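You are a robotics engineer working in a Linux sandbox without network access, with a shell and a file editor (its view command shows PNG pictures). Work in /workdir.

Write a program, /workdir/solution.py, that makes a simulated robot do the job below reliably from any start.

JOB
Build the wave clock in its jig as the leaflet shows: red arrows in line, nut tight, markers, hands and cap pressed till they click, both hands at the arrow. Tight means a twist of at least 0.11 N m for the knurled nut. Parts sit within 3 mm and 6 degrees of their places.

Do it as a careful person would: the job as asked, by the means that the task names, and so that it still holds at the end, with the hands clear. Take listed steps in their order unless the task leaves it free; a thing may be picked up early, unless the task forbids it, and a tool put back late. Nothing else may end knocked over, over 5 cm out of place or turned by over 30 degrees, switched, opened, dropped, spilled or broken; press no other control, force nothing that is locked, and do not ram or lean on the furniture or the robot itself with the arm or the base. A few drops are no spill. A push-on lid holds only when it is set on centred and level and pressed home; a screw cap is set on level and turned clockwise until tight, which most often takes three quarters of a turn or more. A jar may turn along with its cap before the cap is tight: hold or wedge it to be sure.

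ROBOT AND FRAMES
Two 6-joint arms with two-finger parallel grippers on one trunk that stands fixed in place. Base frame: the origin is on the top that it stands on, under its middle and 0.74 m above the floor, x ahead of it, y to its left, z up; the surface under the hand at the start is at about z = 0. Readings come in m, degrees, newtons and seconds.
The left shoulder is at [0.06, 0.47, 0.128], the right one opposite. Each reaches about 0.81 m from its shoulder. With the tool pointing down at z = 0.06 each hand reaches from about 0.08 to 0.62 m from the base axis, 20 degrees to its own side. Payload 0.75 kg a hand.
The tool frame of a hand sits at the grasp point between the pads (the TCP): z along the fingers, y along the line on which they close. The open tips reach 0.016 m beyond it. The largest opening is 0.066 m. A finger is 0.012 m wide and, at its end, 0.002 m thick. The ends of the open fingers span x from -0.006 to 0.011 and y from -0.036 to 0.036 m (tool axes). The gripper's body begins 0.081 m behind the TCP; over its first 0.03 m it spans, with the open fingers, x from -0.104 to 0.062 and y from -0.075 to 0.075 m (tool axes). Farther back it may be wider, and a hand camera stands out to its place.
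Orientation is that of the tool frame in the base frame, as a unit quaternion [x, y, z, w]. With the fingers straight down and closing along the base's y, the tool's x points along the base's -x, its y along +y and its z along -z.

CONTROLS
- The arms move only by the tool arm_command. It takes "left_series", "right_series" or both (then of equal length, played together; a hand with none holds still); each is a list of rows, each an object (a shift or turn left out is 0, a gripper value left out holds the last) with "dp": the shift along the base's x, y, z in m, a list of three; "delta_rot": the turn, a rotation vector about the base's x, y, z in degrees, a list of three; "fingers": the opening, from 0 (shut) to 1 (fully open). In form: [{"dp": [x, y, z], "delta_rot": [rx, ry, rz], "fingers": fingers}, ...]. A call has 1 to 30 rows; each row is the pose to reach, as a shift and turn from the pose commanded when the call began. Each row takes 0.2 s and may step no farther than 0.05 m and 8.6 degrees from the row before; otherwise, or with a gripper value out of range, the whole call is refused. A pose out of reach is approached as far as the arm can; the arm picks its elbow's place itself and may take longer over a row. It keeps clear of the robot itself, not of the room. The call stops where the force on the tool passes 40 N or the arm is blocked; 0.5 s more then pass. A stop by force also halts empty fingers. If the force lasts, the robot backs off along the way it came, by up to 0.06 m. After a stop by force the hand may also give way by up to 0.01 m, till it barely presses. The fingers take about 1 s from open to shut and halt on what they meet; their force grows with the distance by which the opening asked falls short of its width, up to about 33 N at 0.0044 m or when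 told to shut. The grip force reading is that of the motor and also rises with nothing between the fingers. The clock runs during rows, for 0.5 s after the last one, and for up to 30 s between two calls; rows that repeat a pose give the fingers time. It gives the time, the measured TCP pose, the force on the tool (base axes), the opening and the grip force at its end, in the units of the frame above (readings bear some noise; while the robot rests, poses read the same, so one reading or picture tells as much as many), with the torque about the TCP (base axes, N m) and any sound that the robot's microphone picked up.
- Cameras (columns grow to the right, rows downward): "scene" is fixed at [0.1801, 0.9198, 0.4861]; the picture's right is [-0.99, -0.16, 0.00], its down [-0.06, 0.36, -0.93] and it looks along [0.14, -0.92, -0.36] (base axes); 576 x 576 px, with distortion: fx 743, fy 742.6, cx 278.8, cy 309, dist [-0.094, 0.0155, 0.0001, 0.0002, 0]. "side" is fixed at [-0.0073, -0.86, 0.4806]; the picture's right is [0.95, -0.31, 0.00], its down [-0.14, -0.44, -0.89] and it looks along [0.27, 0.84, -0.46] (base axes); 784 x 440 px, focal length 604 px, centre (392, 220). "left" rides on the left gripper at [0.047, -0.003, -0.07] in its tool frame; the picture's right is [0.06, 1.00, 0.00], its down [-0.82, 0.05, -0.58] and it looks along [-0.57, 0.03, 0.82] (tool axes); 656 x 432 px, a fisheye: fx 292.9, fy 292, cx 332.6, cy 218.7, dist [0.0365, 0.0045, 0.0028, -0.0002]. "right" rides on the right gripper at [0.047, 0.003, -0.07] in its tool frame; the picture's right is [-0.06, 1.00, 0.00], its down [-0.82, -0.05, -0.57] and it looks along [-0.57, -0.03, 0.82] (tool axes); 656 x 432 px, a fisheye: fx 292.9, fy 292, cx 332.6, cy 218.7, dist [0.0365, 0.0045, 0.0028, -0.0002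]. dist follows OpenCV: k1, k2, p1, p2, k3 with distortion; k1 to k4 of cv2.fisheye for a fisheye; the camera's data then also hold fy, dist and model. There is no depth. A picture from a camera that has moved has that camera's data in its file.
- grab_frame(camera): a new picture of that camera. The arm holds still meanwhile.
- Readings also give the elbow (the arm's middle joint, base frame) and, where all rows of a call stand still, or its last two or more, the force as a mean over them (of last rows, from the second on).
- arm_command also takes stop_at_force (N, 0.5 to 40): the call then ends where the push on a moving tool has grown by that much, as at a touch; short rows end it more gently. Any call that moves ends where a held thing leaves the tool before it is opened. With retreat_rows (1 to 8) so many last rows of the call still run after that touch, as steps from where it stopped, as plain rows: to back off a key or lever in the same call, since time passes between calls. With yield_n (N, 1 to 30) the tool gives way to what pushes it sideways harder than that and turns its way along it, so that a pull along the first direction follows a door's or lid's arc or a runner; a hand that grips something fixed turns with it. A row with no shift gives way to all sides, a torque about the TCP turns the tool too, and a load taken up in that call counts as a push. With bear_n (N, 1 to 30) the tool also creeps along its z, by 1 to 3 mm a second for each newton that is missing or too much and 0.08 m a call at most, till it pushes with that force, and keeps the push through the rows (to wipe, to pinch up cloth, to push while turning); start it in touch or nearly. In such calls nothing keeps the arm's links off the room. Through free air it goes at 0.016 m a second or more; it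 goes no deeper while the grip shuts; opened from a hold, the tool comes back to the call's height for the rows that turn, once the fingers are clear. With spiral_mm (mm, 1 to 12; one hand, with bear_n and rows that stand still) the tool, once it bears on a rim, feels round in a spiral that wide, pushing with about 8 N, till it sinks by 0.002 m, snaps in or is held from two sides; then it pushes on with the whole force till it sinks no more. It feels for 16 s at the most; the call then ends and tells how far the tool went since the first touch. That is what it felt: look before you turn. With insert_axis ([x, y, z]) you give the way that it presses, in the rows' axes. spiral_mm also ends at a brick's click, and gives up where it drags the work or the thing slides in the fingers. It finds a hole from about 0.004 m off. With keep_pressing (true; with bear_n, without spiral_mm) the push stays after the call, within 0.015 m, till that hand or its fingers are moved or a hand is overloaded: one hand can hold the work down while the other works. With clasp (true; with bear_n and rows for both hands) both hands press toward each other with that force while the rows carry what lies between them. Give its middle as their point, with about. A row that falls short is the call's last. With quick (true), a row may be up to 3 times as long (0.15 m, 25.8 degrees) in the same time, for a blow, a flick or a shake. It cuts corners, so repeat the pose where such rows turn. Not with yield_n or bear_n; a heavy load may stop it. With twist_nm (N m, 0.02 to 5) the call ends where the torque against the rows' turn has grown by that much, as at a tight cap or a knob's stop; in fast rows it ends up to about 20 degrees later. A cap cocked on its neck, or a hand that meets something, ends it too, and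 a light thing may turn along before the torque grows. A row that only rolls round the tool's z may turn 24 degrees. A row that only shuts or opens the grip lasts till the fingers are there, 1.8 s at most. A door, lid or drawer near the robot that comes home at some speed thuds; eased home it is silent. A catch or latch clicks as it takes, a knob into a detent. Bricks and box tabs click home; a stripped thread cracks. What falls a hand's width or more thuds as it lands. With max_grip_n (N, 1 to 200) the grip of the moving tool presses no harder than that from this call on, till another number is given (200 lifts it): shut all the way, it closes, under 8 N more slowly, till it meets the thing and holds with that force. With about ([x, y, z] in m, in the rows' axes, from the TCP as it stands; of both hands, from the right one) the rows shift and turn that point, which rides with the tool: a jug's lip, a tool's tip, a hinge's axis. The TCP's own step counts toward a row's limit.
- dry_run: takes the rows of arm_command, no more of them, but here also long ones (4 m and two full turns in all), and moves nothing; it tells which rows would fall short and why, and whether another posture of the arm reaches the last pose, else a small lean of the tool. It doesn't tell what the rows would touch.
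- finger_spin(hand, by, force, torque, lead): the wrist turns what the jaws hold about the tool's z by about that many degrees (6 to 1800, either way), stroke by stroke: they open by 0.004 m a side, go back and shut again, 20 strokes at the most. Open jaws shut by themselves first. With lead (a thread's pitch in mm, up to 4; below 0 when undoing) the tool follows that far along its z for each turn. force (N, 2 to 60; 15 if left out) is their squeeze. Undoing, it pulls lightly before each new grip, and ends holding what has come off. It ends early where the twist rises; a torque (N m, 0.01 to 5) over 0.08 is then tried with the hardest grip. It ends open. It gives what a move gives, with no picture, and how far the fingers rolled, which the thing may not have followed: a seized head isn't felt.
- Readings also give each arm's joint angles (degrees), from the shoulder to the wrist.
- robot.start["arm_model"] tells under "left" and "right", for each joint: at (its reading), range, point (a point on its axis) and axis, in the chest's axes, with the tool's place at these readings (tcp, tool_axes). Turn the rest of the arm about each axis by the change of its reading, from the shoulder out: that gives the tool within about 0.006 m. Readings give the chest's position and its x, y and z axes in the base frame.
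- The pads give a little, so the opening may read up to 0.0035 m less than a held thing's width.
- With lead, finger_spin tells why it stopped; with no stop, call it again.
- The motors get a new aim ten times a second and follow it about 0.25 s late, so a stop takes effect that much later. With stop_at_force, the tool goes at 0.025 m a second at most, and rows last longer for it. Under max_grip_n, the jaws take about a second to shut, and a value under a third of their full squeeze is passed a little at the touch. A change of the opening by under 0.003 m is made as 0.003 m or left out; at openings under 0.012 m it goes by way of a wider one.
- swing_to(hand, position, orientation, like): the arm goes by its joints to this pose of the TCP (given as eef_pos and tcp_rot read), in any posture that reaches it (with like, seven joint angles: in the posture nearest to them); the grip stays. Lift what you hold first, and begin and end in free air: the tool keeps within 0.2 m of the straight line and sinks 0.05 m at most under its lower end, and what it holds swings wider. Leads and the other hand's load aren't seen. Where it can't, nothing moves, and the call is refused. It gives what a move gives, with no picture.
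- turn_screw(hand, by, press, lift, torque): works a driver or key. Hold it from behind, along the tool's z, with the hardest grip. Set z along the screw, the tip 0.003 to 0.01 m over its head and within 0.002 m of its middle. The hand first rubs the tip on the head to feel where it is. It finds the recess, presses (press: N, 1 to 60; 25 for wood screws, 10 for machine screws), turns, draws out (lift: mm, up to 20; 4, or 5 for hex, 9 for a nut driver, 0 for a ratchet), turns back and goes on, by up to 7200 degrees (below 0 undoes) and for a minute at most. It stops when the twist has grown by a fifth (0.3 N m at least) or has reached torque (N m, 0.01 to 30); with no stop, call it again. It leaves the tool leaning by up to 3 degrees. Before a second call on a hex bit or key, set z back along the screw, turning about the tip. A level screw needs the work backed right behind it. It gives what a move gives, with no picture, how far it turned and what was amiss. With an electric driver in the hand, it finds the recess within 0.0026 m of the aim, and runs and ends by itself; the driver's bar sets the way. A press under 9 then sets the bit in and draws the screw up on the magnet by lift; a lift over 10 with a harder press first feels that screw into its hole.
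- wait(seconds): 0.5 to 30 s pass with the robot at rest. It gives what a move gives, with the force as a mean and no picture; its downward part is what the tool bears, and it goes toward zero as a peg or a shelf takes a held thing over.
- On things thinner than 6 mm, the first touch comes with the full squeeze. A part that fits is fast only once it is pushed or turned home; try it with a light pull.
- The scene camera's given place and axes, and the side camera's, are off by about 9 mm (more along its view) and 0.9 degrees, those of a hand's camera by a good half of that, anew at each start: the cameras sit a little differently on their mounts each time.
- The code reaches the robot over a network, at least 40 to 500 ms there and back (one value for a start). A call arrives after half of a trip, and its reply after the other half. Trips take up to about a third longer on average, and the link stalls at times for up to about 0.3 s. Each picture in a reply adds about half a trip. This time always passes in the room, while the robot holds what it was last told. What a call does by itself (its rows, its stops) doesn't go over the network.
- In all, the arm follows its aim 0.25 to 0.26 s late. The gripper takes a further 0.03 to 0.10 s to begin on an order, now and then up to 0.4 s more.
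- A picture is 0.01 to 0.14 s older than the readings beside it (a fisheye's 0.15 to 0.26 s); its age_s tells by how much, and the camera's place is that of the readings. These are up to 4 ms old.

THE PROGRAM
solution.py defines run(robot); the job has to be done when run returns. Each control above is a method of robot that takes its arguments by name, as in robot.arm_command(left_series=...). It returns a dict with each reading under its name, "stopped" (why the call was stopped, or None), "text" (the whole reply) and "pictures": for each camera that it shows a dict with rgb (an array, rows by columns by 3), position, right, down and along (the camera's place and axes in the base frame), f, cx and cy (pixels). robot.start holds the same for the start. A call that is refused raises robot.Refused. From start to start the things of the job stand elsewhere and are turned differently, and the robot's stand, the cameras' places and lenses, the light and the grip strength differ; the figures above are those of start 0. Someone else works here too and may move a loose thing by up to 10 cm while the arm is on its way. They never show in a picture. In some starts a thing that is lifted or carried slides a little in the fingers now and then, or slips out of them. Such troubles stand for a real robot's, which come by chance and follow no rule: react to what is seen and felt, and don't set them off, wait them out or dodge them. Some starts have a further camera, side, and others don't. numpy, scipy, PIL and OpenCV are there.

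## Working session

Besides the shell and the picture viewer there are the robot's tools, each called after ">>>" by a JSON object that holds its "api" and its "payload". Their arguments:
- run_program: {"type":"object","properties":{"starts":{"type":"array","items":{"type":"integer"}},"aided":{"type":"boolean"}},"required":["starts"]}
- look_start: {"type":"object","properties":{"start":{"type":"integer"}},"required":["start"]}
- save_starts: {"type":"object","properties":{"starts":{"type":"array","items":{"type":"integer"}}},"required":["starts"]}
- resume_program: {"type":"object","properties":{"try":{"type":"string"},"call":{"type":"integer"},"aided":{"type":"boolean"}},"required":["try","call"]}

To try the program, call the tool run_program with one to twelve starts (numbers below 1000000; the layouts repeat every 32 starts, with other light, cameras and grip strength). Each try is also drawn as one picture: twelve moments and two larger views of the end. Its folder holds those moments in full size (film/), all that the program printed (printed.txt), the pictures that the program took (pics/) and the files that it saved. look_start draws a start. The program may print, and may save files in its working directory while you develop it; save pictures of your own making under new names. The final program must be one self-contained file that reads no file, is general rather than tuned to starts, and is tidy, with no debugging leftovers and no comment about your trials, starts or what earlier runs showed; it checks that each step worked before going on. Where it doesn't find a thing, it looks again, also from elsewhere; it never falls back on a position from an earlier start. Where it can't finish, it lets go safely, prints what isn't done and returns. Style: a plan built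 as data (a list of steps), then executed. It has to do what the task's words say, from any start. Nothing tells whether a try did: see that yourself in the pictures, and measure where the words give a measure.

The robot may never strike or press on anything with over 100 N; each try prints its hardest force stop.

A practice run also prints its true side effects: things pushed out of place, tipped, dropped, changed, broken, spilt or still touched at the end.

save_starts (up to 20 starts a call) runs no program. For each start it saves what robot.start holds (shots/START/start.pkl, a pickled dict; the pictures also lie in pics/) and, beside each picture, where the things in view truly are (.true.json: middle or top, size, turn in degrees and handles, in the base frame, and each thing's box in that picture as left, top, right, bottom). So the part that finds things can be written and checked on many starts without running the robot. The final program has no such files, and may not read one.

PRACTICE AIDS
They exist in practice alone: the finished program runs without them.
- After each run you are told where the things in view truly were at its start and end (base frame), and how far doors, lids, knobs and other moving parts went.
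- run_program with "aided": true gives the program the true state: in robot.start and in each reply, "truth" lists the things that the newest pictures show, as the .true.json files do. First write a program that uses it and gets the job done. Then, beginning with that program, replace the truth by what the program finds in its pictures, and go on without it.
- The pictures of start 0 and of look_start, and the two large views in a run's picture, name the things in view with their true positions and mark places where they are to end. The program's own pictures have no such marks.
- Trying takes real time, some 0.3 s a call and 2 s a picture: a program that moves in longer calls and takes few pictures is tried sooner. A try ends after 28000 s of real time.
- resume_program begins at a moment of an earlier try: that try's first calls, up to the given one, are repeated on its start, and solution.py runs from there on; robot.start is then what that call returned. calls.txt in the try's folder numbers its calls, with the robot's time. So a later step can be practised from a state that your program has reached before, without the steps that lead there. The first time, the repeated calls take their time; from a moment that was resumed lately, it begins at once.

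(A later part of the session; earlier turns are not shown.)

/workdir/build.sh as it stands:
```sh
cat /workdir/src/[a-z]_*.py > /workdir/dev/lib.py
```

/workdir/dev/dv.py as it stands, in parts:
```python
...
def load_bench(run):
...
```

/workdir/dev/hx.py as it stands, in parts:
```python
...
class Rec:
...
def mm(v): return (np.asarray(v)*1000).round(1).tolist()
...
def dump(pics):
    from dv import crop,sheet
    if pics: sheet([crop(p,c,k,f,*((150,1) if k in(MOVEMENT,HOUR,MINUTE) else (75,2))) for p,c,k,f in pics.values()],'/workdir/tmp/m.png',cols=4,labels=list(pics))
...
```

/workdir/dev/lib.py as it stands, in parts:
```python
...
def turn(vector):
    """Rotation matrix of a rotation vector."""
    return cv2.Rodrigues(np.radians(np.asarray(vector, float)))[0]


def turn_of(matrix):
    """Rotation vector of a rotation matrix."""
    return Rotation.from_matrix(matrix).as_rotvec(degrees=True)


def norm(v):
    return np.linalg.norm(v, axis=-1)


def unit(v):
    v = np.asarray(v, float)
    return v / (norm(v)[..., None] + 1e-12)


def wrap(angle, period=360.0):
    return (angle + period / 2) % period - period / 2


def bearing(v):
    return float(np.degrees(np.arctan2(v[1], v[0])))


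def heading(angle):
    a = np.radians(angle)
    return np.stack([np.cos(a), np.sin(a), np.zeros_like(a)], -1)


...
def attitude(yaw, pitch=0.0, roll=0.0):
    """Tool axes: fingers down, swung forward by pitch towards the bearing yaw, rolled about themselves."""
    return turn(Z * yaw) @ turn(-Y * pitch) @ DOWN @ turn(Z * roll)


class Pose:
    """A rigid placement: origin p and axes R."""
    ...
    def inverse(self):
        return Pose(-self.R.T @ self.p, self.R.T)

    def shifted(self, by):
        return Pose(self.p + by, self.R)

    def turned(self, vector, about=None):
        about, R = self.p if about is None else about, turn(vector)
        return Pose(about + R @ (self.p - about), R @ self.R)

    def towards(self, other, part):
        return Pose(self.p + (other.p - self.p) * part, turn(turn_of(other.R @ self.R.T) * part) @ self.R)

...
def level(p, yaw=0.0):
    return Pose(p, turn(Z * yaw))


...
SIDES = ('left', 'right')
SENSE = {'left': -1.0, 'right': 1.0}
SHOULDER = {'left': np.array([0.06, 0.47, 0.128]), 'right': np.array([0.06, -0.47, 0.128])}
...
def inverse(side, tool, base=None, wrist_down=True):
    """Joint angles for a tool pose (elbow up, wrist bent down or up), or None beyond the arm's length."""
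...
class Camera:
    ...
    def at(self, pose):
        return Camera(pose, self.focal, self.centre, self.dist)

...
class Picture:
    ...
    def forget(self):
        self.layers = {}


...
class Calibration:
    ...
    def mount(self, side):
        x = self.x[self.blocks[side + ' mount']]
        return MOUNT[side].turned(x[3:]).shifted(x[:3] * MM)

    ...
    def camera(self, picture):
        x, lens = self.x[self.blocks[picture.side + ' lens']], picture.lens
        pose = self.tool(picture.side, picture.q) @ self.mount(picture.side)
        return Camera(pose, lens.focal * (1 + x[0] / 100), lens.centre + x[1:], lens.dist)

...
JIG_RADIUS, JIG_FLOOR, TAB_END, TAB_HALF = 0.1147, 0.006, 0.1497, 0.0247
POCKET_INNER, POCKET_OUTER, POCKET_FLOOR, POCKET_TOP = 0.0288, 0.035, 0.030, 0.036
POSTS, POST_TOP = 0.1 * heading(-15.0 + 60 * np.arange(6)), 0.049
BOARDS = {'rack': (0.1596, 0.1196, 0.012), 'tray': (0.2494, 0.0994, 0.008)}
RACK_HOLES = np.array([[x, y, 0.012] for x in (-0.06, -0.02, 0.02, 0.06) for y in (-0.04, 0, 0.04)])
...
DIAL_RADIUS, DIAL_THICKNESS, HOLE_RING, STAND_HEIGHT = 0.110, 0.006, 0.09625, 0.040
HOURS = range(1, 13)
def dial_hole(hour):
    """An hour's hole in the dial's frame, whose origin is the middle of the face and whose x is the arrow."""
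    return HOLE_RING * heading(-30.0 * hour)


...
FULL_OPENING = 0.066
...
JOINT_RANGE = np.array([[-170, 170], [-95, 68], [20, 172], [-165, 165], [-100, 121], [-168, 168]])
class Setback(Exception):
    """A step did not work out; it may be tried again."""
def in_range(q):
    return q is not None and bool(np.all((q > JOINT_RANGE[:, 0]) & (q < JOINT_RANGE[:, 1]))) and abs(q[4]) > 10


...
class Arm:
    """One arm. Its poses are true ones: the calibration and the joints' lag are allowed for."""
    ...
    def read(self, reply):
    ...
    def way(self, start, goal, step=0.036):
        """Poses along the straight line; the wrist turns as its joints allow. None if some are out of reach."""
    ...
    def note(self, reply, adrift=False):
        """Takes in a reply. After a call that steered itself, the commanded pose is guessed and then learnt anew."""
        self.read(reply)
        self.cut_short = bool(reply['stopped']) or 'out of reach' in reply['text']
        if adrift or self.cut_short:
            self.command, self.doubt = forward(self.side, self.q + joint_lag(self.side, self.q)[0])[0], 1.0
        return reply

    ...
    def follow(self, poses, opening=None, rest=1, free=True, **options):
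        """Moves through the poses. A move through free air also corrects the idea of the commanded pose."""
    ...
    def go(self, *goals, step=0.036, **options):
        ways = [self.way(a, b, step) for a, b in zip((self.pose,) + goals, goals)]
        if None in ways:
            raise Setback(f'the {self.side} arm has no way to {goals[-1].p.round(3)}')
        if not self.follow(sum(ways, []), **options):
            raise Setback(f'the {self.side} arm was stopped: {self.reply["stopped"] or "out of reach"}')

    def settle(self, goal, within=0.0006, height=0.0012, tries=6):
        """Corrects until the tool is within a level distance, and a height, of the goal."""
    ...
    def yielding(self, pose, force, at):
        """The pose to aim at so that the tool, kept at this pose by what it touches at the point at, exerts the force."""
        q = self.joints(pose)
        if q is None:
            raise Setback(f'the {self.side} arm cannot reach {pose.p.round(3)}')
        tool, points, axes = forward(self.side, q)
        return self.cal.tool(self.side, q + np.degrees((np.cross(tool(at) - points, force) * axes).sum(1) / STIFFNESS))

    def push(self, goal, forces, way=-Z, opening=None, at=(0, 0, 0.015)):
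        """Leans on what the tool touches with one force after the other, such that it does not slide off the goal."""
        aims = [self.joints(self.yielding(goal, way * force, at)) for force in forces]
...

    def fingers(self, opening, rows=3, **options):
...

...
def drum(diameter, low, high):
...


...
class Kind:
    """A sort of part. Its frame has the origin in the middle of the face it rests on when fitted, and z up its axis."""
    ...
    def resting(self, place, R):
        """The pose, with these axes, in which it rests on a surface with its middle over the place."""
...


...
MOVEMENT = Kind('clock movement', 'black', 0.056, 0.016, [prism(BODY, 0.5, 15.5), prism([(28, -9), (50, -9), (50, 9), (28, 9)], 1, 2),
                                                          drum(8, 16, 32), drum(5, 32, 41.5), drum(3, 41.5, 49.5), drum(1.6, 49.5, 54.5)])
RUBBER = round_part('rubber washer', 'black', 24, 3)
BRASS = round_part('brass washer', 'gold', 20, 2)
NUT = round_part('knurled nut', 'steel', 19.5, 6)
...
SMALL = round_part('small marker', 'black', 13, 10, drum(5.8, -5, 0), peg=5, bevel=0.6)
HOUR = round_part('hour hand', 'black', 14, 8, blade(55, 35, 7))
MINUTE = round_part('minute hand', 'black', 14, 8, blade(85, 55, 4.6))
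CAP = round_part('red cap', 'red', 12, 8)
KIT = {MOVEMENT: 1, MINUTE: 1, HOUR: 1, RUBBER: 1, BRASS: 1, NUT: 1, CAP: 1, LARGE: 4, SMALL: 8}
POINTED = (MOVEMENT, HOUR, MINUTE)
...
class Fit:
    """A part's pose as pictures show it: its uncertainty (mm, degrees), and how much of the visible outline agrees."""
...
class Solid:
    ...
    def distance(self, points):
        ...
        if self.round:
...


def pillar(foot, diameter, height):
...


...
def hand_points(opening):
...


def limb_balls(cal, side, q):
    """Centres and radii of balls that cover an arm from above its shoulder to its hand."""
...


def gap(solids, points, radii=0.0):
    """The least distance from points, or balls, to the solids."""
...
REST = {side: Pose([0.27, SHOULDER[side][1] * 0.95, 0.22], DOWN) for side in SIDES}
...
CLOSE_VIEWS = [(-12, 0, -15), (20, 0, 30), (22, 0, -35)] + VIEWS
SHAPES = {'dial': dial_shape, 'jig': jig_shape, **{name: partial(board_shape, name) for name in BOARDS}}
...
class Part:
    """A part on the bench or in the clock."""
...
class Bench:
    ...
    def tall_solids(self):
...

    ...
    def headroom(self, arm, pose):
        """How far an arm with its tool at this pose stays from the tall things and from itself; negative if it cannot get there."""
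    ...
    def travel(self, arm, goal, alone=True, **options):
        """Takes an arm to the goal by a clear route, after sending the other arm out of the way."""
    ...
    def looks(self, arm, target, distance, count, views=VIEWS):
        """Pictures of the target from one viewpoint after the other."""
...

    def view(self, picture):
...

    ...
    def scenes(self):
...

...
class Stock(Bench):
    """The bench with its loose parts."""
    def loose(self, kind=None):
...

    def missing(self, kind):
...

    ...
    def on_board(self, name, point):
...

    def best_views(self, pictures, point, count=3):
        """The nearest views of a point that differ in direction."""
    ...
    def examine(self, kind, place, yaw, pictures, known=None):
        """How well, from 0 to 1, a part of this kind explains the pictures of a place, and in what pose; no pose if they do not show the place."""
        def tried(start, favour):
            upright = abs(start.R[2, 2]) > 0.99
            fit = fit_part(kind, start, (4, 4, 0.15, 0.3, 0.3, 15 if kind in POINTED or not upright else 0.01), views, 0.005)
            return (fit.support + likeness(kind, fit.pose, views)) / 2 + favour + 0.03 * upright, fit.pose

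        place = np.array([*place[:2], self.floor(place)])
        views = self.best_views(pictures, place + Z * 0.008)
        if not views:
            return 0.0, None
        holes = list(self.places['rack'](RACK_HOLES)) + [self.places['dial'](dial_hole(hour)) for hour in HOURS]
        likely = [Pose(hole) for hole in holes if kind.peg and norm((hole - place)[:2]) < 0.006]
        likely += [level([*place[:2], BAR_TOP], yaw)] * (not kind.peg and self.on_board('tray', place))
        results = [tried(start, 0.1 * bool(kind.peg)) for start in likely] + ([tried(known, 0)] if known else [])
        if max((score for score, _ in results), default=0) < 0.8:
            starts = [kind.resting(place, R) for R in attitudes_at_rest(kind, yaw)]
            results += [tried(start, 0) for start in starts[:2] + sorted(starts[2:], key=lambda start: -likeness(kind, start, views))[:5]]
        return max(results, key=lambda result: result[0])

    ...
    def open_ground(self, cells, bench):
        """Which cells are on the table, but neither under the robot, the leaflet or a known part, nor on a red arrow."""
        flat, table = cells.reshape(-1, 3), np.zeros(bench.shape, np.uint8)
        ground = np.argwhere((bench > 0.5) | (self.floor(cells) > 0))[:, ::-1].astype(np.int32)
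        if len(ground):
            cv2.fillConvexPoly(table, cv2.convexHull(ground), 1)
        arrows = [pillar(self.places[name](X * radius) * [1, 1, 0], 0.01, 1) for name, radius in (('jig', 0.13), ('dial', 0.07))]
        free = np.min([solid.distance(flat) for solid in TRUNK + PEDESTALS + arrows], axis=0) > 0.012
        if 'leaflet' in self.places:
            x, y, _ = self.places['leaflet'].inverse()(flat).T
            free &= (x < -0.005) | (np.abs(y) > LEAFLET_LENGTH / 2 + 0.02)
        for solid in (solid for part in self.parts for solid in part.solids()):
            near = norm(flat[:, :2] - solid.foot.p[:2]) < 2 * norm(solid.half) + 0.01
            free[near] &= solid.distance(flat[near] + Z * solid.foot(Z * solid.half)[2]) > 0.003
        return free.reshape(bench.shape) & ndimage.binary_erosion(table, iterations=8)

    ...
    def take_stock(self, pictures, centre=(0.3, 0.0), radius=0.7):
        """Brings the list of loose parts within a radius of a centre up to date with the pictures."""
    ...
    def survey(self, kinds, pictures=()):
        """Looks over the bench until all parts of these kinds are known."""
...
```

```bash
cd /workdir; cat > src/j_handling.py <<'E'


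# ---------------------------------------------------------------- taking and carrying parts

TIP, PAD_MIDDLE = 0.0156, 0.0033
DEPTHS = (0.006, 0.0045, 0.0035, 0.0025, 0.0015, 0.0005, -0.0005)
SPINS = [level([0, 0, 0], yaw) for yaw in range(0, 360, 15)]


def hold(kind, pitch, depth, yaw=0.0):
    """A part's pose in the tool's frame when the fingertips reach depth beyond its middle."""
    R = attitude(yaw, pitch)
    return Pose(Z * kind.height / 2 - R @ [PAD_MIDDLE, 0, TIP - depth], R).inverse()


def spun(kind, pose):
    """The poses that are all the same to a part."""
    return [pose] if kind in POINTED else [pose @ spin for spin in SPINS]


def opening_for(kind):
    return min(FULL_OPENING, kind.width + 0.013)


def strain(arm, tool, most_lean=46.0):
    """How awkward a pose near a surface is for an arm; infinite if it will not do."""
    lean = np.degrees(np.arccos(np.clip(-tool.R[2, 2], -1, 1)))
    q = arm.joints(tool) if lean < most_lean and abs(tool.R[2, 1]) < 0.12 else None
    if not in_range(q) or q[2] < 42:
        return np.inf
    return (lean / 20) ** 2 + (max(0, 68 - q[2]) / 14) ** 2 + (q[3] / 60) ** 2 + (max(0, 40 - abs(q[4])) / 12) ** 2 + (q[5] / 100) ** 2


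@dataclass
class Load:
    """What a hand holds: the part, its pose in the tool's frame, and its goal in the frame of the place named base."""
    part: Part
    held: Pose
    base: str
    goal: Pose
    final: bool = True

    def points(self):
        return self.held(np.vstack([solid[::len(solid) // 16 + 1] for solid in self.part.kind.solids]))


class Handler(Stock):
    """Takes parts from wherever they lie and brings them to where they are wanted."""

    def fits_in(self, tool, opening, solids, ease):
        """Whether the hand stays 1 mm above the solids, and by ease more clear of their sides."""
        points = hand_points(opening)
        return gap(solids, tool.shifted(Z * ease)(points), 0.04 * (TIP - points[:, 2])) > ease + 0.0009

    def deepest_grips(self, arm, ranked, grip, solids, ease):
        """For each depth of grip, the least awkward of the ranked poses of a part at which the hand fits in."""
        kind, best = grip.args[0], {}
        for cost, pose in ranked:
            if self.headroom(arm, pose @ grip(0.003).inverse()) < 0.012:
                continue
            for depth in DEPTHS[::-1]:
                if depth not in best:
                    if not self.fits_in(pose @ grip(depth).inverse(), opening_for(kind), solids, ease):
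                        break
                    best[depth] = cost, pose
            if len(best) == len(DEPTHS) or (best and cost > min(best.values(), key=lambda pair: pair[0])[0] + 1.5):
                break
        return best

    def plan_move(self, part, base, goals, final=True):
        """The arm, its pose at the part and the load with which a loose part is best taken to one of the goals; None if there is no way."""
        kind, place = part.kind, self.places[base]
        solids, options = self.solids([part]) + part.solids()[1:], []
        yaws = range(0, 360, 90 if kind is MOVEMENT else 15 if kind in POINTED else 360)
        for arm, pitch, yaw in itertools.product(self.arms.values(), range(-180, 180, 5), yaws):
            tool, ends = hold(kind, pitch, 0.003, yaw).inverse(), []
            for poses, most_lean in ((spun(kind, part.pose), 46), ((place @ goal for goal in goals), 31 if final else 46)):
                costs = ((strain(arm, pose @ tool, most_lean) + (min(pose.tilt, 30) / 12) ** 2, pose) for pose in poses)
                ends.append(sorted((pair for pair in costs if pair[0] < np.inf), key=lambda pair: pair[0]))
                if not ends[-1]:
                    break
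            else:
                options.append((ends[0][0][0] + ends[1][0][0], arm, partial(hold, kind, pitch, yaw=yaw), ends))
        options.sort(key=lambda option: option[0])
        for ease in (0.003, 0.0007):
            best = (np.inf, None)
            for bound, arm, grip, (sources, targets) in options:
                if bound >= best[0] or (best[1] and bound > options[0][0] + 4):
                    break
                takes = self.deepest_grips(arm, sources, grip, solids, ease)
                for depth, (cost, goal) in (self.deepest_grips(arm, targets, grip, solids, ease) if takes else {}).items():
                    cost += takes[depth][0] + (DEPTHS[0] - depth) / 0.0012 if depth in takes else np.inf
                    if cost < best[0]:
                        best = cost, (arm, takes[depth][1] @ grip(depth).inverse(), Load(part, grip(depth), base, place.inverse() @ goal, final))
            if best[1]:
                return best[1]
        return None

    def nearest_arm(self, point):
        return min(self.arms.values(), key=lambda arm: norm(point - SHOULDER[arm.side]) - 0.1 * (arm is self.right))

    def close_views(self, point, distance=0.15, arm=None):
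        return list(self.looks(arm or self.nearest_arm(point), point, distance, 2, CLOSE_VIEWS))

    def inspect(self, part):
        """Looks closely at a loose part and at what lies round it; tells whether it is still there."""
        middle = part.middle
        pictures = self.close_views(middle, 0.19 if part.kind in POINTED else 0.15)
        for name in BOARDS:
            if self.on_board(name, middle):
                self.refit(name, pictures)
        self.take_stock(pictures, middle, 0.055)
        return part in self.parts

    def locate(self, kind, near):
        """A loose part of this kind, freshly inspected; the bench is searched if none is known."""
        for _ in range(KIT[kind] + 2):
            if not self.loose(kind):
                self.survey([kind])
            if not self.loose(kind):
                break
            part = min(self.loose(kind), key=lambda part: norm(part.middle - near))
            if self.inspect(part):
                return part
        raise Setback(f'no {kind.name} was found')

    def refit(self, name, pictures):
        """Checks a landmark's place against pictures, and looks for it anew if it is no longer there."""
        if name not in SHAPES:
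            return
        old, shape = self.places[name], SHAPES[name]
        if name == 'dial':
            markers = [part.pose.p for part in self.parts if part.kind.peg]
            shape = partial(shape, hours=[h for h in HOURS if all(norm(old(dial_hole(h)) - p) > 0.012 for p in markers)], centre=False)
        fit = fit_shape(shape, old, (2, 2, 0.3, 0.1, 0.1, 1.5), list(map(self.view, pictures)))
        if fit.support > 0.35 and fit.count > 25:
            self.shift(name, level([*fit.pose.p[:2], old.p[2]], fit.pose.yaw))

    def shift(self, name, pose):
        """Puts a landmark, and what it carries, at a new pose."""
        change, self.places[name] = pose @ self.places[name].inverse(), pose
        if name == self.clock_base:
            for part in self.parts:
                part.pose = change @ part.pose if part.fitted else part.pose

    def take(self, arm, tool, load):
        """Picks up a part with the tool at the given pose, as corrected by a last look."""
        part, kind = load.part, load.part.kind
        self.travel(arm, tool.shifted(Z * 0.02), opening=opening_for(kind), rest=2)
        swivel = 2 if kind in POINTED or 10 < part.pose.tilt < 170 else 0.01
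        fit = fit_part(kind, part.pose, (2, 2, 0.01, 0.01, 0.01, swivel), [self.view(arm.look())], 0.003)
        if fit.support < 0.35:
            raise Setback(f'the {kind.name} is no longer where it was seen')
        tool, part.pose = fit.pose @ part.pose.inverse() @ tool, fit.pose
        arm.settle(tool.shifted(Z * 0.02), 0.001, 0.002)
        arm.go(tool, step=0.007)
        arm.settle(tool, 0.001, 0.0008, 3)
        arm.fingers(0, 6, max_grip_n=6 if kind is RUBBER else 200)
        if not -0.004 < arm.width - kind.width < 0.002:
            self.let_go(arm)
            raise Setback(f'the {kind.name} was not gripped')
        load.held.p += (arm.pose.inverse() @ tool @ load.held).p * [1, 0, 1] - load.held.p * [1, 0, 1]
        self.parts.remove(part)
        arm.load = load
        arm.go(tool.shifted(Z * 0.02), step=0.008)

    def let_go(self, arm, rise=0.025):
        """Opens the fingers, a little at first, and lifts them clear."""
        width = arm.load.part.kind.width if arm.load else arm.width
        arm.fingers(min(FULL_OPENING, width + 0.003), 2)
        arm.fingers(min(FULL_OPENING, width + 0.011), 2)
        arm.load = None
        arm.go(arm.pose.shifted(Z * rise), step=0.009, free=False)

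    def measure_load(self, arm, picture):
        """Finds how the part sits between the fingers; it may have slid down."""
        load, kind = arm.load, arm.load.part.kind
        if arm.width < kind.width - 0.005:
            arm.load = None
            raise Setback(f'the {kind.name} has slipped out of the fingers')
        up = unit(load.held.R[:, 2] * [1, 0, 1])
        frame = Pose(load.held.p, np.column_stack([np.cross(Y, up), Y, up]))
        views = [(picture, self.cal.camera(picture).at(frame.inverse() @ self.cal.mount(arm.side)))]
        start, down = frame.inverse() @ load.held, -(arm.pose.R @ frame.R)[2]
        sigma = (1.0, 0.3, 4, 0.3, 1.5, 3 if kind in (HOUR, MINUTE) else 0.3)
        fits = [fit_part(kind, start.shifted(down * slide), sigma, views, 0.003) for slide in (0, 0.0035, 0.007)]
        fit = max(fits, key=lambda fit: fit.count * fit.support)
        if fit.support > 0.4:
            load.held = frame @ fit.pose

    def aim(self, arm):
        """The tool pose that puts the load at its goal."""
        return self.places[arm.load.base] @ arm.load.goal @ arm.load.held.inverse()

    def deliver(self, arm, above):
        """Brings the load over its goal, where both are measured once more; gives the tool pose that puts it there."""
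        self.travel(arm, self.aim(arm).shifted(Z * above), rest=2)
        picture = arm.look()
        self.measure_load(arm, picture)
        self.refit(arm.load.base, [picture])
        return self.aim(arm)

    def set_down(self, arm):
        """Leaves the load at its goal as a loose part."""
        part, tool = arm.load.part, self.deliver(arm, 0.02)
        arm.settle(tool.shifted(Z * 0.007), 0.0007 if arm.load.base == 'rack' else 0.003, 0.0015)
        arm.go(tool, step=0.003, free=False)
        part.pose = arm.pose @ arm.load.held
        self.let_go(arm)
        self.parts.append(part)

    def free_spots(self, without):
        """Bare places on the table that both arms reach."""
        spots = np.array([[x, y, 0] for x in np.arange(0.04, 0.46, 0.015) for y in np.arange(-0.24, 0.25, 0.015)])
        solids = self.solids([without])[1:] + self.tall_solids() + [pillar(self.places['jig'].p, 2 * DIAL_RADIUS + 0.02, 0.06), pillar([0, 0, 0], 0.17, 1)]
        room = np.min([solid.distance(spots + Z * 0.004) for solid in solids], axis=0)
        merit = 4 * np.minimum(room, 0.045) - np.maximum(0.55, np.max([norm((spots - SHOULDER[side])[:, :2]) for side in SIDES], axis=0))
        for _ in range(3):
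            spot = spots[merit.argmax()]
            merit[norm(spots - spot) < 0.04] = -9
            yield spot

    def staging_goals(self, part):
        """Where a part can be put so that it is easier to fit: upright in the rack, upright on the table, or on its side."""
        kind, rack = part.kind, self.places['rack']
        if kind is SMALL and (part.pose.tilt > 10 or norm((part.middle - self.places['jig'].p)[:2]) < JIG_RADIUS + 0.04):
            markers = np.array([other.middle for other in self.parts])
            holes = sorted(RACK_HOLES, key=lambda hole: -min(0.06, norm(markers - rack(hole)).min()))[:3]
            leans = [Pose(Z * 0.0018).turned(Y * lean, -Z * 0.002) for lean in (0, -10, 10, -18, 18, -24, 24)]
            yield 'rack', [Pose(hole) @ spin @ lean for hole in holes if norm(markers - rack(hole)).min() > 0.02 for spin in SPINS for lean in leans]
        for spot in self.free_spots(part):
            yield 'table', [level(spot + Z * (kind.peg + 0.0003)) @ spin for spin in SPINS]
        for spot in self.free_spots(part) if kind.peg else ():
            yield 'table', [kind.resting(spot + Z * 0.001, spin.R @ turn(Y * tilt)) for spin in SPINS for tilt in (44, -44, 90, -90, 108, -108)]

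    def restage(self, part):
        for base, goals in self.staging_goals(part):
            move = self.plan_move(part, base, goals, final=False)
            if move:
                self.take(*move)
                return self.set_down(move[0])
        raise Setback(f'the {part.kind.name} lies where no hand can take it')

    def fetch(self, kind, base, goal):
        """The arm that holds a part of this kind such that it can be brought to the goal."""
        for arm in self.arms.values():
            if arm.load and arm.load.final:
                return arm
            if arm.load:
                self.set_down(arm)
        part = self.locate(kind, self.places[base](goal.p))
        for _ in range(4):
            move = self.plan_move(part, base, spun(kind, goal))
            if move:
                self.take(*move)
                return move[0]
            self.restage(part)
            part = self.locate(kind, part.middle)
        raise Setback(f'no hand can bring the {kind.name} to its place')

    def tips_on(self, point, opening, without=()):
        """The arm and the tool pose with which the fingertips best rest on a point from above."""
        solids, options = self.solids(without), []
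        for arm, pitch, yaw in itertools.product(self.arms.values(), range(0, 31, 6), range(0, 360, 15)):
            R = attitude(yaw, pitch)
            tool = Pose(point - R @ [0.0086 if pitch else 0.0036, 0, TIP], R)
            options.append((strain(arm, tool) + norm(arm.pose.p - tool.p) * 10 + norm(turn_of(arm.pose.R @ R.T)) / 40, arm, tool))
        for cost, arm, tool in sorted(options, key=lambda option: option[0]):
            if cost < np.inf and self.fits_in(tool.shifted(Z * 0.002), opening, solids, 0) and self.headroom(arm, tool) > 0.012:
                return arm, tool
        raise Setback(f'no hand can press on {point.round(3)}')

    def press(self, point, opening, force, above=0.012, without=()):
        """Presses down on a point with the fingertips; gives how much higher they came to rest, and the reply."""
        arm, tool = self.tips_on(point, opening, without)
        over = tool.shifted(Z * above)
        if norm(arm.pose.p - over.p) < 0.03 and norm(turn_of(arm.pose.R @ over.R.T)) < 10:
            arm.go(over, step=0.015)
        else:
            self.travel(arm, over)
        arm.fingers(opening, 4, max_grip_n=200)
        arm.settle(over, 0.001, 0.003)
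        arm.go(tool.shifted(Z * 0.001), step=0.006, free=False)
        reply = arm.push(tool, force * np.array([0.2, 0.4, 0.6, 0.8, 1, 1, 1]), at=tool.inverse()(point))
        height = arm.pose.p[2] - tool.p[2]
        arm.go(over, step=0.01, free=False)
        return height, reply
E
cat > src/k_job.py <<'E'


# ---------------------------------------------------------------- the job

MOVEMENT_TOP, SHOULDER_TOP, PIN_TOP = (POCKET_FLOOR + z for z in (0.016, 0.032, 0.0545))
FACE = POST_TOP + DIAL_THICKNESS
DIAL = Kind('dial', 'steel', DIAL_THICKNESS, DIAL_THICKNESS, [drum(2000 * DIAL_RADIUS, -6, 0)[k::4] for k in range(4)])
DIAL_LEAN = 6.5


def clicked(reply):
    return 'click' in reply['text']


def drawn_back(tool):
    return tool.shifted(-0.055 * unit(tool.R[:, 2] * [1, 1, 0]))


class Job(Handler):
    """The leaflet's steps. Each raises Setback unless it has seen or felt that it worked."""
    clock_base = 'jig'

    def fitted(self, kind):
        return next(part for part in self.parts if part.kind is kind and part.fitted)

    def on_shaft(self, z):
        """The pose on the shaft at a height, facing the arrow."""
        return level([*self.fitted(MOVEMENT).pose.p[:2], z], self.places[self.clock_base].yaw)

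    def fetch_for_shaft(self, kind, z):
        return self.fetch(kind, self.clock_base, self.places[self.clock_base].inverse() @ self.on_shaft(z))

    def record(self, part, pose):
        part.pose, part.fitted = pose, True
        self.parts.append(part)

    def take_in_bench(self):
        self.survey(KIT, self.scenes())

    def fit_movement(self):
        """Dips one corner into the pocket, slides it against the walls and lays the movement flat."""
        arm = self.fetch(MOVEMENT, 'jig', level(Z * (POCKET_FLOOR + 0.0035)))
        self.deliver(arm, 0.025)
        part, held, seat = arm.load.part, arm.load.held, self.places['jig'] @ level(Z * POCKET_FLOOR)
        corner = np.array([-0.028, -0.028 * SENSE[arm.side], 0])
        inward = seat.R @ unit(-corner)

        def tool(tipped, inset):
            return seat.turned(np.cross(inward, Z) * 5.5 * tipped, seat(corner)).shifted(inward * inset + Z * (0.001 + 0.0015 * tipped)) @ held.inverse()

        arm.settle(tool(1, 0.004).shifted(Z * 0.009), 0.0008)
        arm.go(tool(1, 0.004), step=0.003, free=False)
        arm.follow([arm.yielding(tool(1, 0.004 * (1 - k)), -k * (1.5 * inward + 0.5 * Z), held(corner)) for k in (0.3, 0.6, 1, 1)], free=False)
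        arm.follow([arm.yielding(tool(1 - k, 0), -1.5 * inward - (0.5 + 3 * k) * Z, held.p) for k in (0.2, 0.4, 0.6, 0.8, 1, 1)], free=False)
        arm.go(arm.pose, free=False)
        self.let_go(arm, 0.04)
        part.pose = seat
        self.parts.append(part)
        views = list(map(self.view, self.close_views(seat(Z * 0.02), 0.18, arm)))
        starts = [seat, seat.shifted(Z * 0.006)] + [seat.shifted(Z * 0.003).turned(heading(k) * 5) for k in range(0, 360, 90)]
        fit = max((fit_part(MOVEMENT, start, (2, 2, 2, 2, 2, 2), views) for start in starts), key=lambda fit: fit.count)
        part.pose = fit.pose
        if fit.support < 0.4 or abs(fit.pose.p[2] - POCKET_FLOOR) > 0.0015 or fit.pose.tilt > 2:
            raise Setback('the movement does not lie flat in the pocket')
        part.pose, part.fitted = fit_part(MOVEMENT, level([*fit.pose.p[:2], POCKET_FLOOR], fit.pose.yaw), (1, 1, 0.2, 0.01, 0.01, 1), views, 0.001).pose, True

    def thread(self, kind, z):
        """Lowers a part over the shaft to the height z; gives the arm that holds it."""
        arm = self.fetch_for_shaft(kind, z)
        tool = self.deliver(arm, PIN_TOP + 0.013 - z)
        arm.settle(tool.shifted(Z * (PIN_TOP + 0.004 - z)), 0.0006, 0.0015)
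        arm.go(tool.shifted(Z * 0.004), step=0.005, free=False)
        return arm

    def fit_washer(self, kind, seat):
        """Threads a washer on the shaft and tamps it down, which also tells how high it sits."""
        arm = self.thread(kind, seat + 0.006)
        part = arm.load.part
        arm.go(self.aim(arm), step=0.003, free=False)
        self.let_go(arm, 0.015)
        height, _ = self.press(self.on_shaft(seat + kind.height).p, 0.013, 4, 0.014, [self.fitted(MOVEMENT)])
        if abs(height) > 0.003:
            raise Setback(f'the {kind.name} does not sit on its seat')
        self.record(part, self.on_shaft(seat))

    def clear_jig(self):
        """Takes away the loose parts that the dial would cover."""
        for _ in range(len(self.parts)):
            covered = [part for part in self.loose() if norm((part.middle - self.places['jig'].p)[:2]) < DIAL_RADIUS + 0.025]
            for arm in self.arms.values():
                if arm.load:
                    self.set_down(arm)
            if not covered:
                return
            if self.inspect(covered[0]):
                self.restage(covered[0])
        raise Setback('the jig could not be cleared')

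    def dial_over_seat(self, held, height):
        """The left tool's pose that holds the dial at a height over its seat, its far side leaning down."""
        tool = self.on_shaft(FACE) @ held.inverse()
        return tool.turned(np.cross(Z, unit(tool.R[:, 2])) * DIAL_LEAN, self.on_shaft(FACE).p).shifted(Z * height)

    def dial_carry(self, tool, held):
        """The tool poses that carry the dial from its stand to above its seat."""
        start, end = tool.shifted(Z * 0.08) @ held, self.dial_over_seat(held, 0.06) @ held
        return [start.towards(end, part) @ held.inverse() for part in (0, 0.25, 0.5, 0.75, 1)]

    def plan_dial_grip(self):
        """The left tool's pose at the dial's rim, and the dial's pose in that tool, that leave most room on the whole way."""
        arm, dial, solids, best = self.left, self.places['dial'], self.solids(['dial']), (0.0, None)
        rim = np.vstack(DIAL.solids)
        for skew, side, roll in itertools.product((0, 15, -15, 30, -30, 45, -45), range(0, 360, 5), (90, -90)):
            tool = Pose(dial.p + 0.092 * heading(side) + Z * 0.0205, attitude(side + 180 + skew, 80, roll))
            held = tool.inverse() @ dial.shifted(Z * 0.0235).turned(heading(side + 270 + skew) * 10, tool.p)
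            end = self.dial_over_seat(held, 0.011)
            poses = [tool, drawn_back(tool), end, drawn_back(end)] + self.dial_carry(tool, held)
            if not all(map(arm.reaches, poses)):
                continue
            joints = np.array([arm.joints(pose) for pose in poses])
            room = min(0.02, (joints[:, 2].min() - 30) / 1000, (np.abs(joints[:, 4]).min() - 10) / 700, (JOINT_RANGE[:, 1] - joints).min() / 400) - abs(skew) / 9000
            for k, pose in enumerate(poses):
                if room > best[0]:
                    low = [solid for solid in solids[1:] if k > 1 or solid is not self.stand]
                    room = min(room, self.headroom(arm, pose), gap(low, pose(hand_points(FULL_OPENING))), gap(low, *limb_balls(self.cal, 'left', joints[k])),
                               gap(self.tall_solids(), (pose @ held)(rim)) if k > 3 else 1)
            if room > best[0]:
                best = room, (tool, held)
        if not best[1]:
            raise Setback('the left hand finds no way to take the dial to the jig')
        return best[1]

    def grip_dial(self, tool, held):
        """Slides the open left hand over the dial's rim and shuts it."""
        arm = self.left
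        arm.settle(drawn_back(tool), 0.001, 0.0015)
        arm.go(tool, step=0.01, free=False)
        arm.fingers(0, 8, max_grip_n=200)
        if not 0.003 < arm.width < 0.009:
            self.release_dial()
            raise Setback('the dial was not gripped')
        arm.load, arm.doubt = Load(Part(DIAL, self.places['dial']), held, 'jig', Pose()), 1.0

    def release_dial(self):
        """Lowers the dial's near rim on the opening finger and draws the hand back."""
        arm = self.left
        for opening in (0.012, 0.024, 0.038, 0.052, FULL_OPENING):
            arm.fingers(opening, 2)
        arm.load = None
        arm.go(drawn_back(arm.pose), step=0.01, free=False)

    def watch_dial(self, expected, reach):
        """The dial's pose as the right camera sees it."""
        views = [self.view(self.right.look())]
        fit = fit_shape(partial(dial_shape, centre=False), expected, (6, 6, 6, 3, 3, 4), views, reach)
        fit = fit_shape(partial(dial_shape, centre=False), fit.pose, (2, 2, 2, 1, 1, 3), views, 0.004)
        if fit.support < 0.4:
            raise Setback('the dial is not where it should be')
        return fit.pose

    def fit_dial(self):
        """The left hand carries the dial by its rim; the right camera guides it over the shaft and on to the posts."""
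        left, right = self.left, self.right
        if not left.load:
            self.refit('dial', self.close_views(self.places['dial'].p, 0.2, left))
            tool, held = self.plan_dial_grip()
            self.travel(left, drawn_back(tool).shifted(Z * 0.03), opening=FULL_OPENING)
            self.grip_dial(tool, held)
            del self.places['dial']
            left.go(*self.dial_carry(tool, held), step=0.02)
        load = left.load
        left.settle(self.dial_over_seat(load.held, 0.06), 0.003, 0.003)
        in_the_way = [pillar(centre - Z * 0.08, 0.12, 0.16) for centre in (*limb_balls(self.cal, 'left', left.q)[0], left.pose(-Z * 0.06))]
        viewpoints = self.viewpoints(right, self.on_shaft(PIN_TOP).p, 0.21, [(pitch, roll, 0) for pitch in (0, 12, -12, 24) for roll in (0, 60, -60)])
        viewpoint = next((pose for pose in viewpoints if gap(in_the_way, pose(hand_points(FULL_OPENING))) > 0.01 and pose.p[2] > 0.16), None)
        if viewpoint is None:
            raise Setback('the right camera cannot watch the dial')
        right.go(right.pose.shifted(Z * max(0, viewpoint.p[2] - right.pose.p[2])), viewpoint, rest=2)
        for height, within in ((0.06, 0.01), (0.042, 0.001), (0.0165, 0.0005)):
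            for _ in range(6):
                left.go(self.dial_over_seat(load.held, height), step=0.007, rest=2, free=height > 0.02)
                seen = self.watch_dial(left.pose @ load.held, 0.012 if height > 0.05 else 0.004)
                load.held = left.pose.inverse() @ seen
                if norm((seen(-Z * 0.003) - self.on_shaft(0).p)[:2]) < within:
                    break
        left.go(self.dial_over_seat(load.held, 0.0095), step=0.003, rest=2, free=False)
        self.watch_dial(left.pose @ load.held, 0.004)
        self.release_dial()
        seen = self.watch_dial(self.on_shaft(FACE), 0.008)
        self.places['dial'] = level([*seen.p[:2], FACE], seen.yaw)
        self.travel(left, REST['left'], alone=False)
        if abs(seen.p[2] - FACE) > 0.002 or seen.tilt > 1.5 or abs(wrap(seen.yaw - self.places['jig'].yaw)) > 3:
            raise Setback('the dial does not lie right on its posts')
        self.clock_base = 'dial'

    def start_nut(self):
        arm = self.thread(NUT, SHOULDER_TOP)
        part = arm.load.part
        arm.go(self.aim(arm), step=0.003, free=False)
        self.let_go(arm, 0.03)
        self.record(part, self.on_shaft(SHOULDER_TOP))

    def tighten_nut(self):
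        nut, arm = self.fitted(NUT), self.left
        R = attitude(bearing(nut.pose.p - SHOULDER['left']))
        tool = Pose(nut.pose.p + Z * (TIP + 0.0012), R)
        self.travel(arm, tool.shifted(Z * 0.035), opening=opening_for(NUT), rest=2)
        arm.look()
        arm.settle(tool.shifted(Z * 0.012), 0.0006)
        arm.go(tool, step=0.005)
        arm.settle(tool, 0.0006, 0.0008)
        for _ in range(3):
            reply = arm.note(self.robot.finger_spin(hand=arm.side, by=900, force=15, torque=0.16, lead=1.0), True)
            arm.look()
        arm.go(arm.pose.shifted(Z * 0.04), step=0.01, free=False)

    def plan(self):
        return [('calibrating the arms', self.calibrate),
                ('finding the parts', self.take_in_bench),
                ('movement in the pocket', self.fit_movement),
                ('rubber washer on the shaft', partial(self.fit_washer, RUBBER, MOVEMENT_TOP)),
                ('room for the dial', self.clear_jig),
                ('dial on the posts, arrows in line', self.fit_dial),
                ('brass washer on the shaft', partial(self.fit_washer, BRASS, FACE)),
                ('nut on the shaft', self.start_nut),
                ('nut tight', self.tighten_nut)]
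E
python - <<'E'
p='/workdir/src/i_stock.py'; s=open(p).read()
s=s.replace("""holes = list(self.places['rack'](RACK_HOLES)) + [self.places['dial'](dial_hole(hour)) for hour in HOURS]""","""holes = list(self.places['rack'](RACK_HOLES)) + [self.places['dial'](dial_hole(hour)) for hour in HOURS if 'dial' in self.places]""")
s=s.replace("(('jig', 0.13), ('dial', 0.07))]","(('jig', 0.13), ('dial', 0.07)) if name in self.places]")
open(p,'w').write(s)
E
cat > dev/tr.py <<'E'
# practice harness: tracing, checkpoints
import sys,time,pickle,os,traceback,inspect as _i
import lib
from lib import *
from hx import Rec,mm,note
np.set_printoptions(precision=3,suppress=True,linewidth=190)
LOG=None; FITS=[]; RB=None
def log(*a): print(f'#{RB.n if RB else 0}',*a,file=LOG,flush=True)
def ps(p): return f'{mm(p.p)} yaw{p.yaw:.1f} tilt{p.tilt:.1f}'
def caller():
    f=sys._getframe(2)
    while f.f_code.co_name.startswith('<') or f.f_code.co_name=='tried': f=f.f_back
    return f.f_code.co_name
def install():
    fp,fs,look,nt=lib.fit_part,lib.fit_shape,Arm.look,Arm.note
    def keep(who,what,start,f,views):
        FITS.append((RB.n,who,what,f,[(p.call,p.side,c,p.width) for p,c in views]))
        log('  fit',who,getattr(what,'name',None) or getattr(what,'func',what).__name__,'d',mm(f.pose.p-start.p),turn_of(f.pose.R@start.R.T).round(1),'sup %.2f/%d'%(f.support,f.count),'->',ps(f.pose) if who!='measure_load' else mm(f.pose.p))
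    def fit_part(kind,start,sigma,views,reach=0.004):
        f=fp(kind,start,sigma,views,reach); who=caller()
        if who!='examine': keep(who,kind,start,f,views)
        return f
    def fit_shape(shape,start,sigma,views,reach=0.004):
        f=fs(shape,start,sigma,views,reach); keep(caller(),shape,start,f,views); return f
    lib.fit_part,lib.fit_shape=fit_part,fit_shape
    def look2(s): p=look(s); p.call=RB.n; return p
    Arm.look=look2
    def note2(s,reply,adrift=False):
        r=nt(s,reply,adrift); t=note(reply)
        if t or reply['stopped']: log('  NOTE',s.side,reply['stopped'],t,'at',mm(s.pose.p),'w',s.width)
        return r
    Arm.note=note2
    ex=Stock.examine
    def examine(s,k,pl,y,P,known=None):
        r=ex(s,k,pl,y,P,known)
        if r[1] and (r[0]>0.45 or known):
            FITS.append((RB.n,'examine',k,Fit(r[1],0,r[0],0),[(p.call,p.side,c,p.width) for p,c in s.best_views(P,k.middle(r[1]))]))
            if len(P)<3: log('  examine',k.name,'%.2f'%r[0],ps(r[1]),'d',known and mm(r[1].p-known.p))
        return r
    Stock.examine=examine
    def wrapm(cls,name,fmt):
        m=getattr(cls,name)
        def w(s,*a,**k):
            t=time.process_time(); r=m(s,*a,**k); log(' ',name,fmt(s,r,*a,**k),'cpu%.1f'%(time.process_time()-t)); return r
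        setattr(cls,name,w)
    def fm(s,r,part,base,goals,final=True):
        if not r: return f'{part.kind.name} {ps(part.pose)} {base} NONE'
        arm,tool,l=r; g=s.places[base]@l.goal@l.held.inverse()
        return f'{part.kind.name} {ps(part.pose)} {arm.side} lean {180-tool.tilt:.0f}/{180-g.tilt:.0f} depth {1000*(TIP-l.held(Z*part.kind.height/2)[2]):.1f} to {base} {ps(s.places[base]@l.goal)} q {arm.joints(tool).round()} {arm.joints(g).round()}'
    wrapm(Handler,'plan_move',fm)
    wrapm(Handler,'take',lambda s,r,arm,tool,l:f'w {arm.width}')
    wrapm(Handler,'press',lambda s,r,*a,**k:f'height {r[0]*1000:.1f}')
    wrapm(Stock,'survey',lambda s,r,*a:str({k.name:s.missing(k) for k in KIT if s.missing(k)}))
    wrapm(Job,'plan_dial_grip',lambda s,r:f'{ps(r[0])} q {s.left.joints(r[0]).round()} {s.left.joints(s.dial_over_seat(r[1],.011)).round()}')
    lg=Handler.let_go
    def let_go(s,arm,*a):
        if arm.load: log('  let_go',ps(arm.pose@arm.load.held),'miss',mm(arm.pose.p-s.aim(arm).p))
        return lg(s,arm,*a)
    Handler.let_go=let_go
def save(job,name):
    robot=job.robot; job.robot=None; pics=job.cal.pictures; job.cal.pictures=[] if 'calib' not in name else pics
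    for p in pics: p.forget()
    for a in job.arms.values(): a.robot=None; a.reply={k:v for k,v in a.reply.items() if k!='pictures'}
    pickle.dump((robot.n,job),open(f'ck_{name}.pkl','wb')); job.robot=robot; job.cal.pictures=pics
    for a in job.arms.values(): a.robot=robot
def begin(robot,ck=None):
    global LOG,RB
    LOG=open('log.txt','w'); install()
    if ck:
        n,job=pickle.load(open(ck,'rb')); RB=job.robot=Rec(robot,n)
        for a in job.arms.values(): a.robot=RB; a.read(robot.start)
    else: RB=Rec(robot); job=Job(RB)
    return job
def end(job): pickle.dump((FITS,job.cal.x),open('fits.pkl','wb'))
def drive(robot,ck=None,first=0,last=99,tries=2):
    job=begin(robot,ck)
    try:
        for k,(name,action) in list(enumerate(job.plan()))[first:last+1]:
            for t in range(tries):
                log('STEP',k,name)
                try: action(); break
                except Setback as e:
                    log('SETBACK',e); print(f'#{RB.n} step {k} setback:',e)
                    if hasattr(job,'recover'): job.recover()
            else: print('gave up at',k,name); return
            save(job,f'{k}{"calib" if k==0 else ""}'); log('DONE',k,'clock',job.right.reply['clock'],job.left.reply['clock'])
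        print('all done, call',RB.n)
    except Exception: print(traceback.format_exc()[-900:])
    finally: end(job)
E
cat > solution.py <<'E'
import sys; sys.path.insert(0,'/workdir/dev')
from tr import *
def run(robot): drive(robot)
E
sh build.sh; cd dev; cat > p1.py <<'E'
from dv import *
import tr,sys
tr.LOG=sys.stdout
for run in ('019_start28','019_start6','019_start19','019_start4'):
    b,T,F=load_bench(run); b.__class__=Job; P=b.shots+b.scenes(); b.take_stock(P)
    pickle.dump(b.parts,open(f'/workdir/tmp/parts_{run}.pkl','wb'))
    def show(part,base,goals,final=True):
        t=time.time(); r=b.plan_move(part,base,goals,final); s=f'{part.kind.name:15s} tilt{part.pose.tilt:4.0f} {base} {time.time()-t:.1f}s '
        if not r: print(s,'NONE'); return
        arm,tool,l=r; g=b.places[base]@l.goal@l.held.inverse()
        print(s,f'{arm.side} lean {180-tool.tilt:.0f}/{180-g.tilt:.0f} depth {1000*(TIP-l.held(Z*part.kind.height/2)[2]):.1f} resid {l.goal.tilt:.0f} q {arm.joints(tool).round()[2:]} {arm.joints(g).round()[2:]}'); return r
    print(run,'jig dist',norm((b.places['jig'].p-SHOULDER['right'])[:2]).round(3))
    m=b.loose(MOVEMENT)[0]; show(m,'jig',[level(Z*.0335)]); m.pose=b.places['jig']@level(Z*.03); m.fitted=True
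    show(b.loose(RUBBER)[0],'jig',spun(RUBBER,level(Z*.052)))
    t=time.time(); g=b.plan_dial_grip(); print('dial %.1f'%(time.time()-t),b.left.joints(g[0]).round(),b.left.joints(b.dial_over_seat(g[1],.011)).round())
    for p in b.loose():
        if p.pose.tilt>10:
            for base,goals in b.staging_goals(p):
                if show(p,base,goals,False): break
    b.places['dial']=b.on_shaft(FACE)
    if run[-2:] in ('28','t4'):
      for k,z in ((BRASS,.006),(NUT,.007),(HOUR,.009),(MINUTE,.017),(CAP,.025)): show(b.loose(k)[0],'dial',spun(k,level(Z*z)))
      for h in (1,3,7,8,11): show(b.loose(SMALL)[0],'dial',spun(SMALL,level(dial_hole(h))))
    print('spots',[s[:2].round(3).tolist() for s in b.free_spots(None)])
E
python p1.py
```

```text
019_start28 jig dist 0.556
clock movement  tilt   0 jig 0.4s  right lean 0/0 depth 4.5 resid 0 q [134.  -1.  49.  46.] [  50.   -0.   87. -108.]
rubber washer   tilt   0 jig 0.3s  right lean 5/5 depth 6.0 resid 0 q [85. -1. 63.  8.] [56.  0. 80. -3.]
dial 1.2 [ 10.  28. 124.  42. 100. -69.] [ 28.  29. 123.  88.  82. -60.]
small marker    tilt  90 rack 3.3s  right lean 35/37 depth 2.5 resid 18 q [  99.   24.   83. -141.] [ 82.   2. 101.   6.]
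large marker    tilt  44 table 0.4s  right lean 19/25 depth 4.5 resid 0 q [138. -26.  52. 117.] [86.  2. 89.  9.]
brass washer    tilt   0 dial 0.4s  right lean 10/10 depth 4.5 resid 0 q [99. -0. 52.  1.] [63.  1. 72. -4.]
knurled nut     tilt   0 dial 0.2s  right lean 10/10 depth 6.0 resid 0 q [106.   2.  50.  -8.] [63.  1. 73. -4.]
hour hand       tilt   0 dial 0.9s  right lean 10/10 depth 6.0 resid 0 q [ 82. -11.  71. 106.] [56. -9. 81. 61.]
minute hand     tilt   0 dial 0.6s  right lean 15/15 depth 6.0 resid 0 q [ 80.   9.  57. -32.] [ 49.  15.  89. -84.]
red cap         tilt   0 dial 0.8s  right lean 5/5 depth 2.5 resid 0 q [110.  -0.  53.  -3.] [51.  0. 86. -3.]
small marker    tilt   0 dial 0.8s  right lean 5/5 depth 3.5 resid 0 q [144.   1.  45.  -7.] [58. -0. 80.  2.]
small marker    tilt   0 dial 0.9s  right lean 0/0 depth 3.5 resid 0 q [141.  -1.  50.  -6.] [82. -1. 75. -7.]
small marker    tilt   0 dial 0.7s  right lean 15/15 depth 2.5 resid 0 q [151.   5.  34. -13.] [62. -1. 68.  7.]
small marker    tilt   0 dial 0.6s  right lean 20/20 depth 1.5 resid 0 q [151.  27.  38. -71.] [51. -1. 67.  4.]
small marker    tilt   0 dial 0.5s  right lean 25/25 depth 1.5 resid 0 q [154.  38.  38. -85.] [54. -3. 60.  8.]
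spots [[0.1, -0.09], [0.085, 0.105], [0.13, -0.12]]
019_start6 jig dist 0.598
clock movement  tilt   1 jig 0.2s  right lean 15/15 depth 3.5 resid 0 q [129.  12.  60.  24.] [ 56.  11.  68. 142.]
rubber washer   tilt   0 jig 0.3s  right lean 15/15 depth 4.5 resid 0 q [99.  3. 45. -7.] [56.  2. 67. -3.]
dial 1.6 [-14.  34. 109.  48. 106. 119.] [ 21.  32. 116. 100.  77. 124.]
small marker    tilt  90 rack 1.6s  right lean 30/42 depth 2.5 resid 18 q [  65.   20.   95. -146.] [ 83.  -9. 101. -17.]
spots [[0.115, 0.075], [0.13, -0.03], [0.13, 0.015]]
019_start19 jig dist 0.619
clock movement  tilt   0 jig 0.2s  right lean 15/15 depth 3.5 resid 0 q [146.  11.  52.  39.] [ 47.   4.  69. 155.]
rubber washer   tilt   0 jig 0.5s  right lean 20/20 depth 4.5 resid 0 q [104.  -7.  34.  13.] [54.  1. 60. -8.]
dial 2.6 [-17.  33. 113.  43. 106. 109.] [ 15.  30. 121.  86.  85. 117.]
small marker    tilt 180 rack 0.4s  NONE
small marker    tilt 180 table 0.2s  NONE
small marker    tilt 180 table 0.2s  NONE
small marker    tilt 180 table 0.2s  NONE
small marker    tilt 180 table 0.8s  right lean 35/37 depth 1.5 resid 108 q [99. -2. 85.  2.] [ 86.  43.  48. -89.]
small marker    tilt 180 rack 0.7s  NONE
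small marker    tilt 180 table 0.2s  NONE
small marker    tilt 180 table 0.2s  NONE
small marker    tilt 180 table 0.2s  NONE
small marker    tilt 180 table 1.3s  left lean 35/37 depth 0.5 resid 108 q [ 70. -35.  52.  76.] [ 69.  -1. 102.  -8.]
spots [[0.115, 0.075], [0.085, 0.105], [0.19, -0.015]]
019_start4 jig dist 0.598
clock movement  tilt   0 jig 0.1s  right lean 10/10 depth 3.5 resid 0 q [150.   4.  33. -19.] [ 46.   5.  75. -30.]
rubber washer   tilt   0 jig 0.3s  right lean 15/15 depth 4.5 resid 0 q [90.  2. 45. -7.] [57. -1. 64.  2.]
dial 1.8 [ -6.  37. 104.  56. 107. 117.] [ 19.  33. 112. 101.  79. 121.]
large marker    tilt  44 table 0.4s  right lean 14/30 depth 0.5 resid 0 q [128. -18.  39.  68.] [77.  2. 93.  6.]
small marker    tilt 180 rack 0.6s  NONE
small marker    tilt 180 table 0.2s  NONE
small marker    tilt 180 table 0.2s  NONE
small marker    tilt 180 table 0.2s  NONE
small marker    tilt 180 table 1.0s  right lean 35/37 depth 1.5 resid 108 q [ 70. -28.  87. -47.] [ 108.   41.   62. -123.]
brass washer    tilt   0 dial 0.3s  right lean 15/15 depth 4.5 resid 0 q [92. -2. 44.  4.] [56. -1. 65.  2.]
knurled nut     tilt   0 dial 0.2s  right lean 15/15 depth 6.0 resid 0 q [92.  1. 45. -5.] [56. -1. 66.  2.]
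hour hand       tilt   0 dial 0.7s  right lean 20/20 depth 6.0 resid 0 q [ 64. -22.  69.  86.] [ 53. -17.  70.  56.]
minute hand     tilt   0 dial 0.5s  right lean 20/20 depth 6.0 resid 0 q [ 62. -22.  69.  84.] [ 58. -13.  64.  39.]
red cap         tilt   0 dial 0.8s  right lean 15/15 depth 1.5 resid 0 q [121.  15.  36. -51.] [53. -1. 69.  2.]
small marker    tilt   0 dial 0.6s  right lean 15/15 depth 2.5 resid 0 q [119.   5.  35. -16.] [53. -3. 67.  9.]
small marker    tilt   0 dial 1.0s  right lean 0/0 depth 3.5 resid 0 q [105.  -1.  55.   5.] [67. -1. 76. -3.]
small marker    tilt   0 dial 0.7s  right lean 15/15 depth 2.5 resid 0 q [119.   5.  35. -16.] [51.  1. 68. -4.]
small marker    tilt   0 dial 0.5s  right lean 25/25 depth 1.5 resid 0 q [121.  32.  35. -75.] [47.  3. 59. -8.]
small marker    tilt   0 dial 0.2s  right lean 30/30 depth 1.5 resid 0 q [76.  1. 94.  4.] [  43.   -9.   55. -162.]
spots [[0.115, -0.075], [0.115, 0.075], [0.13, -0.03]]
```

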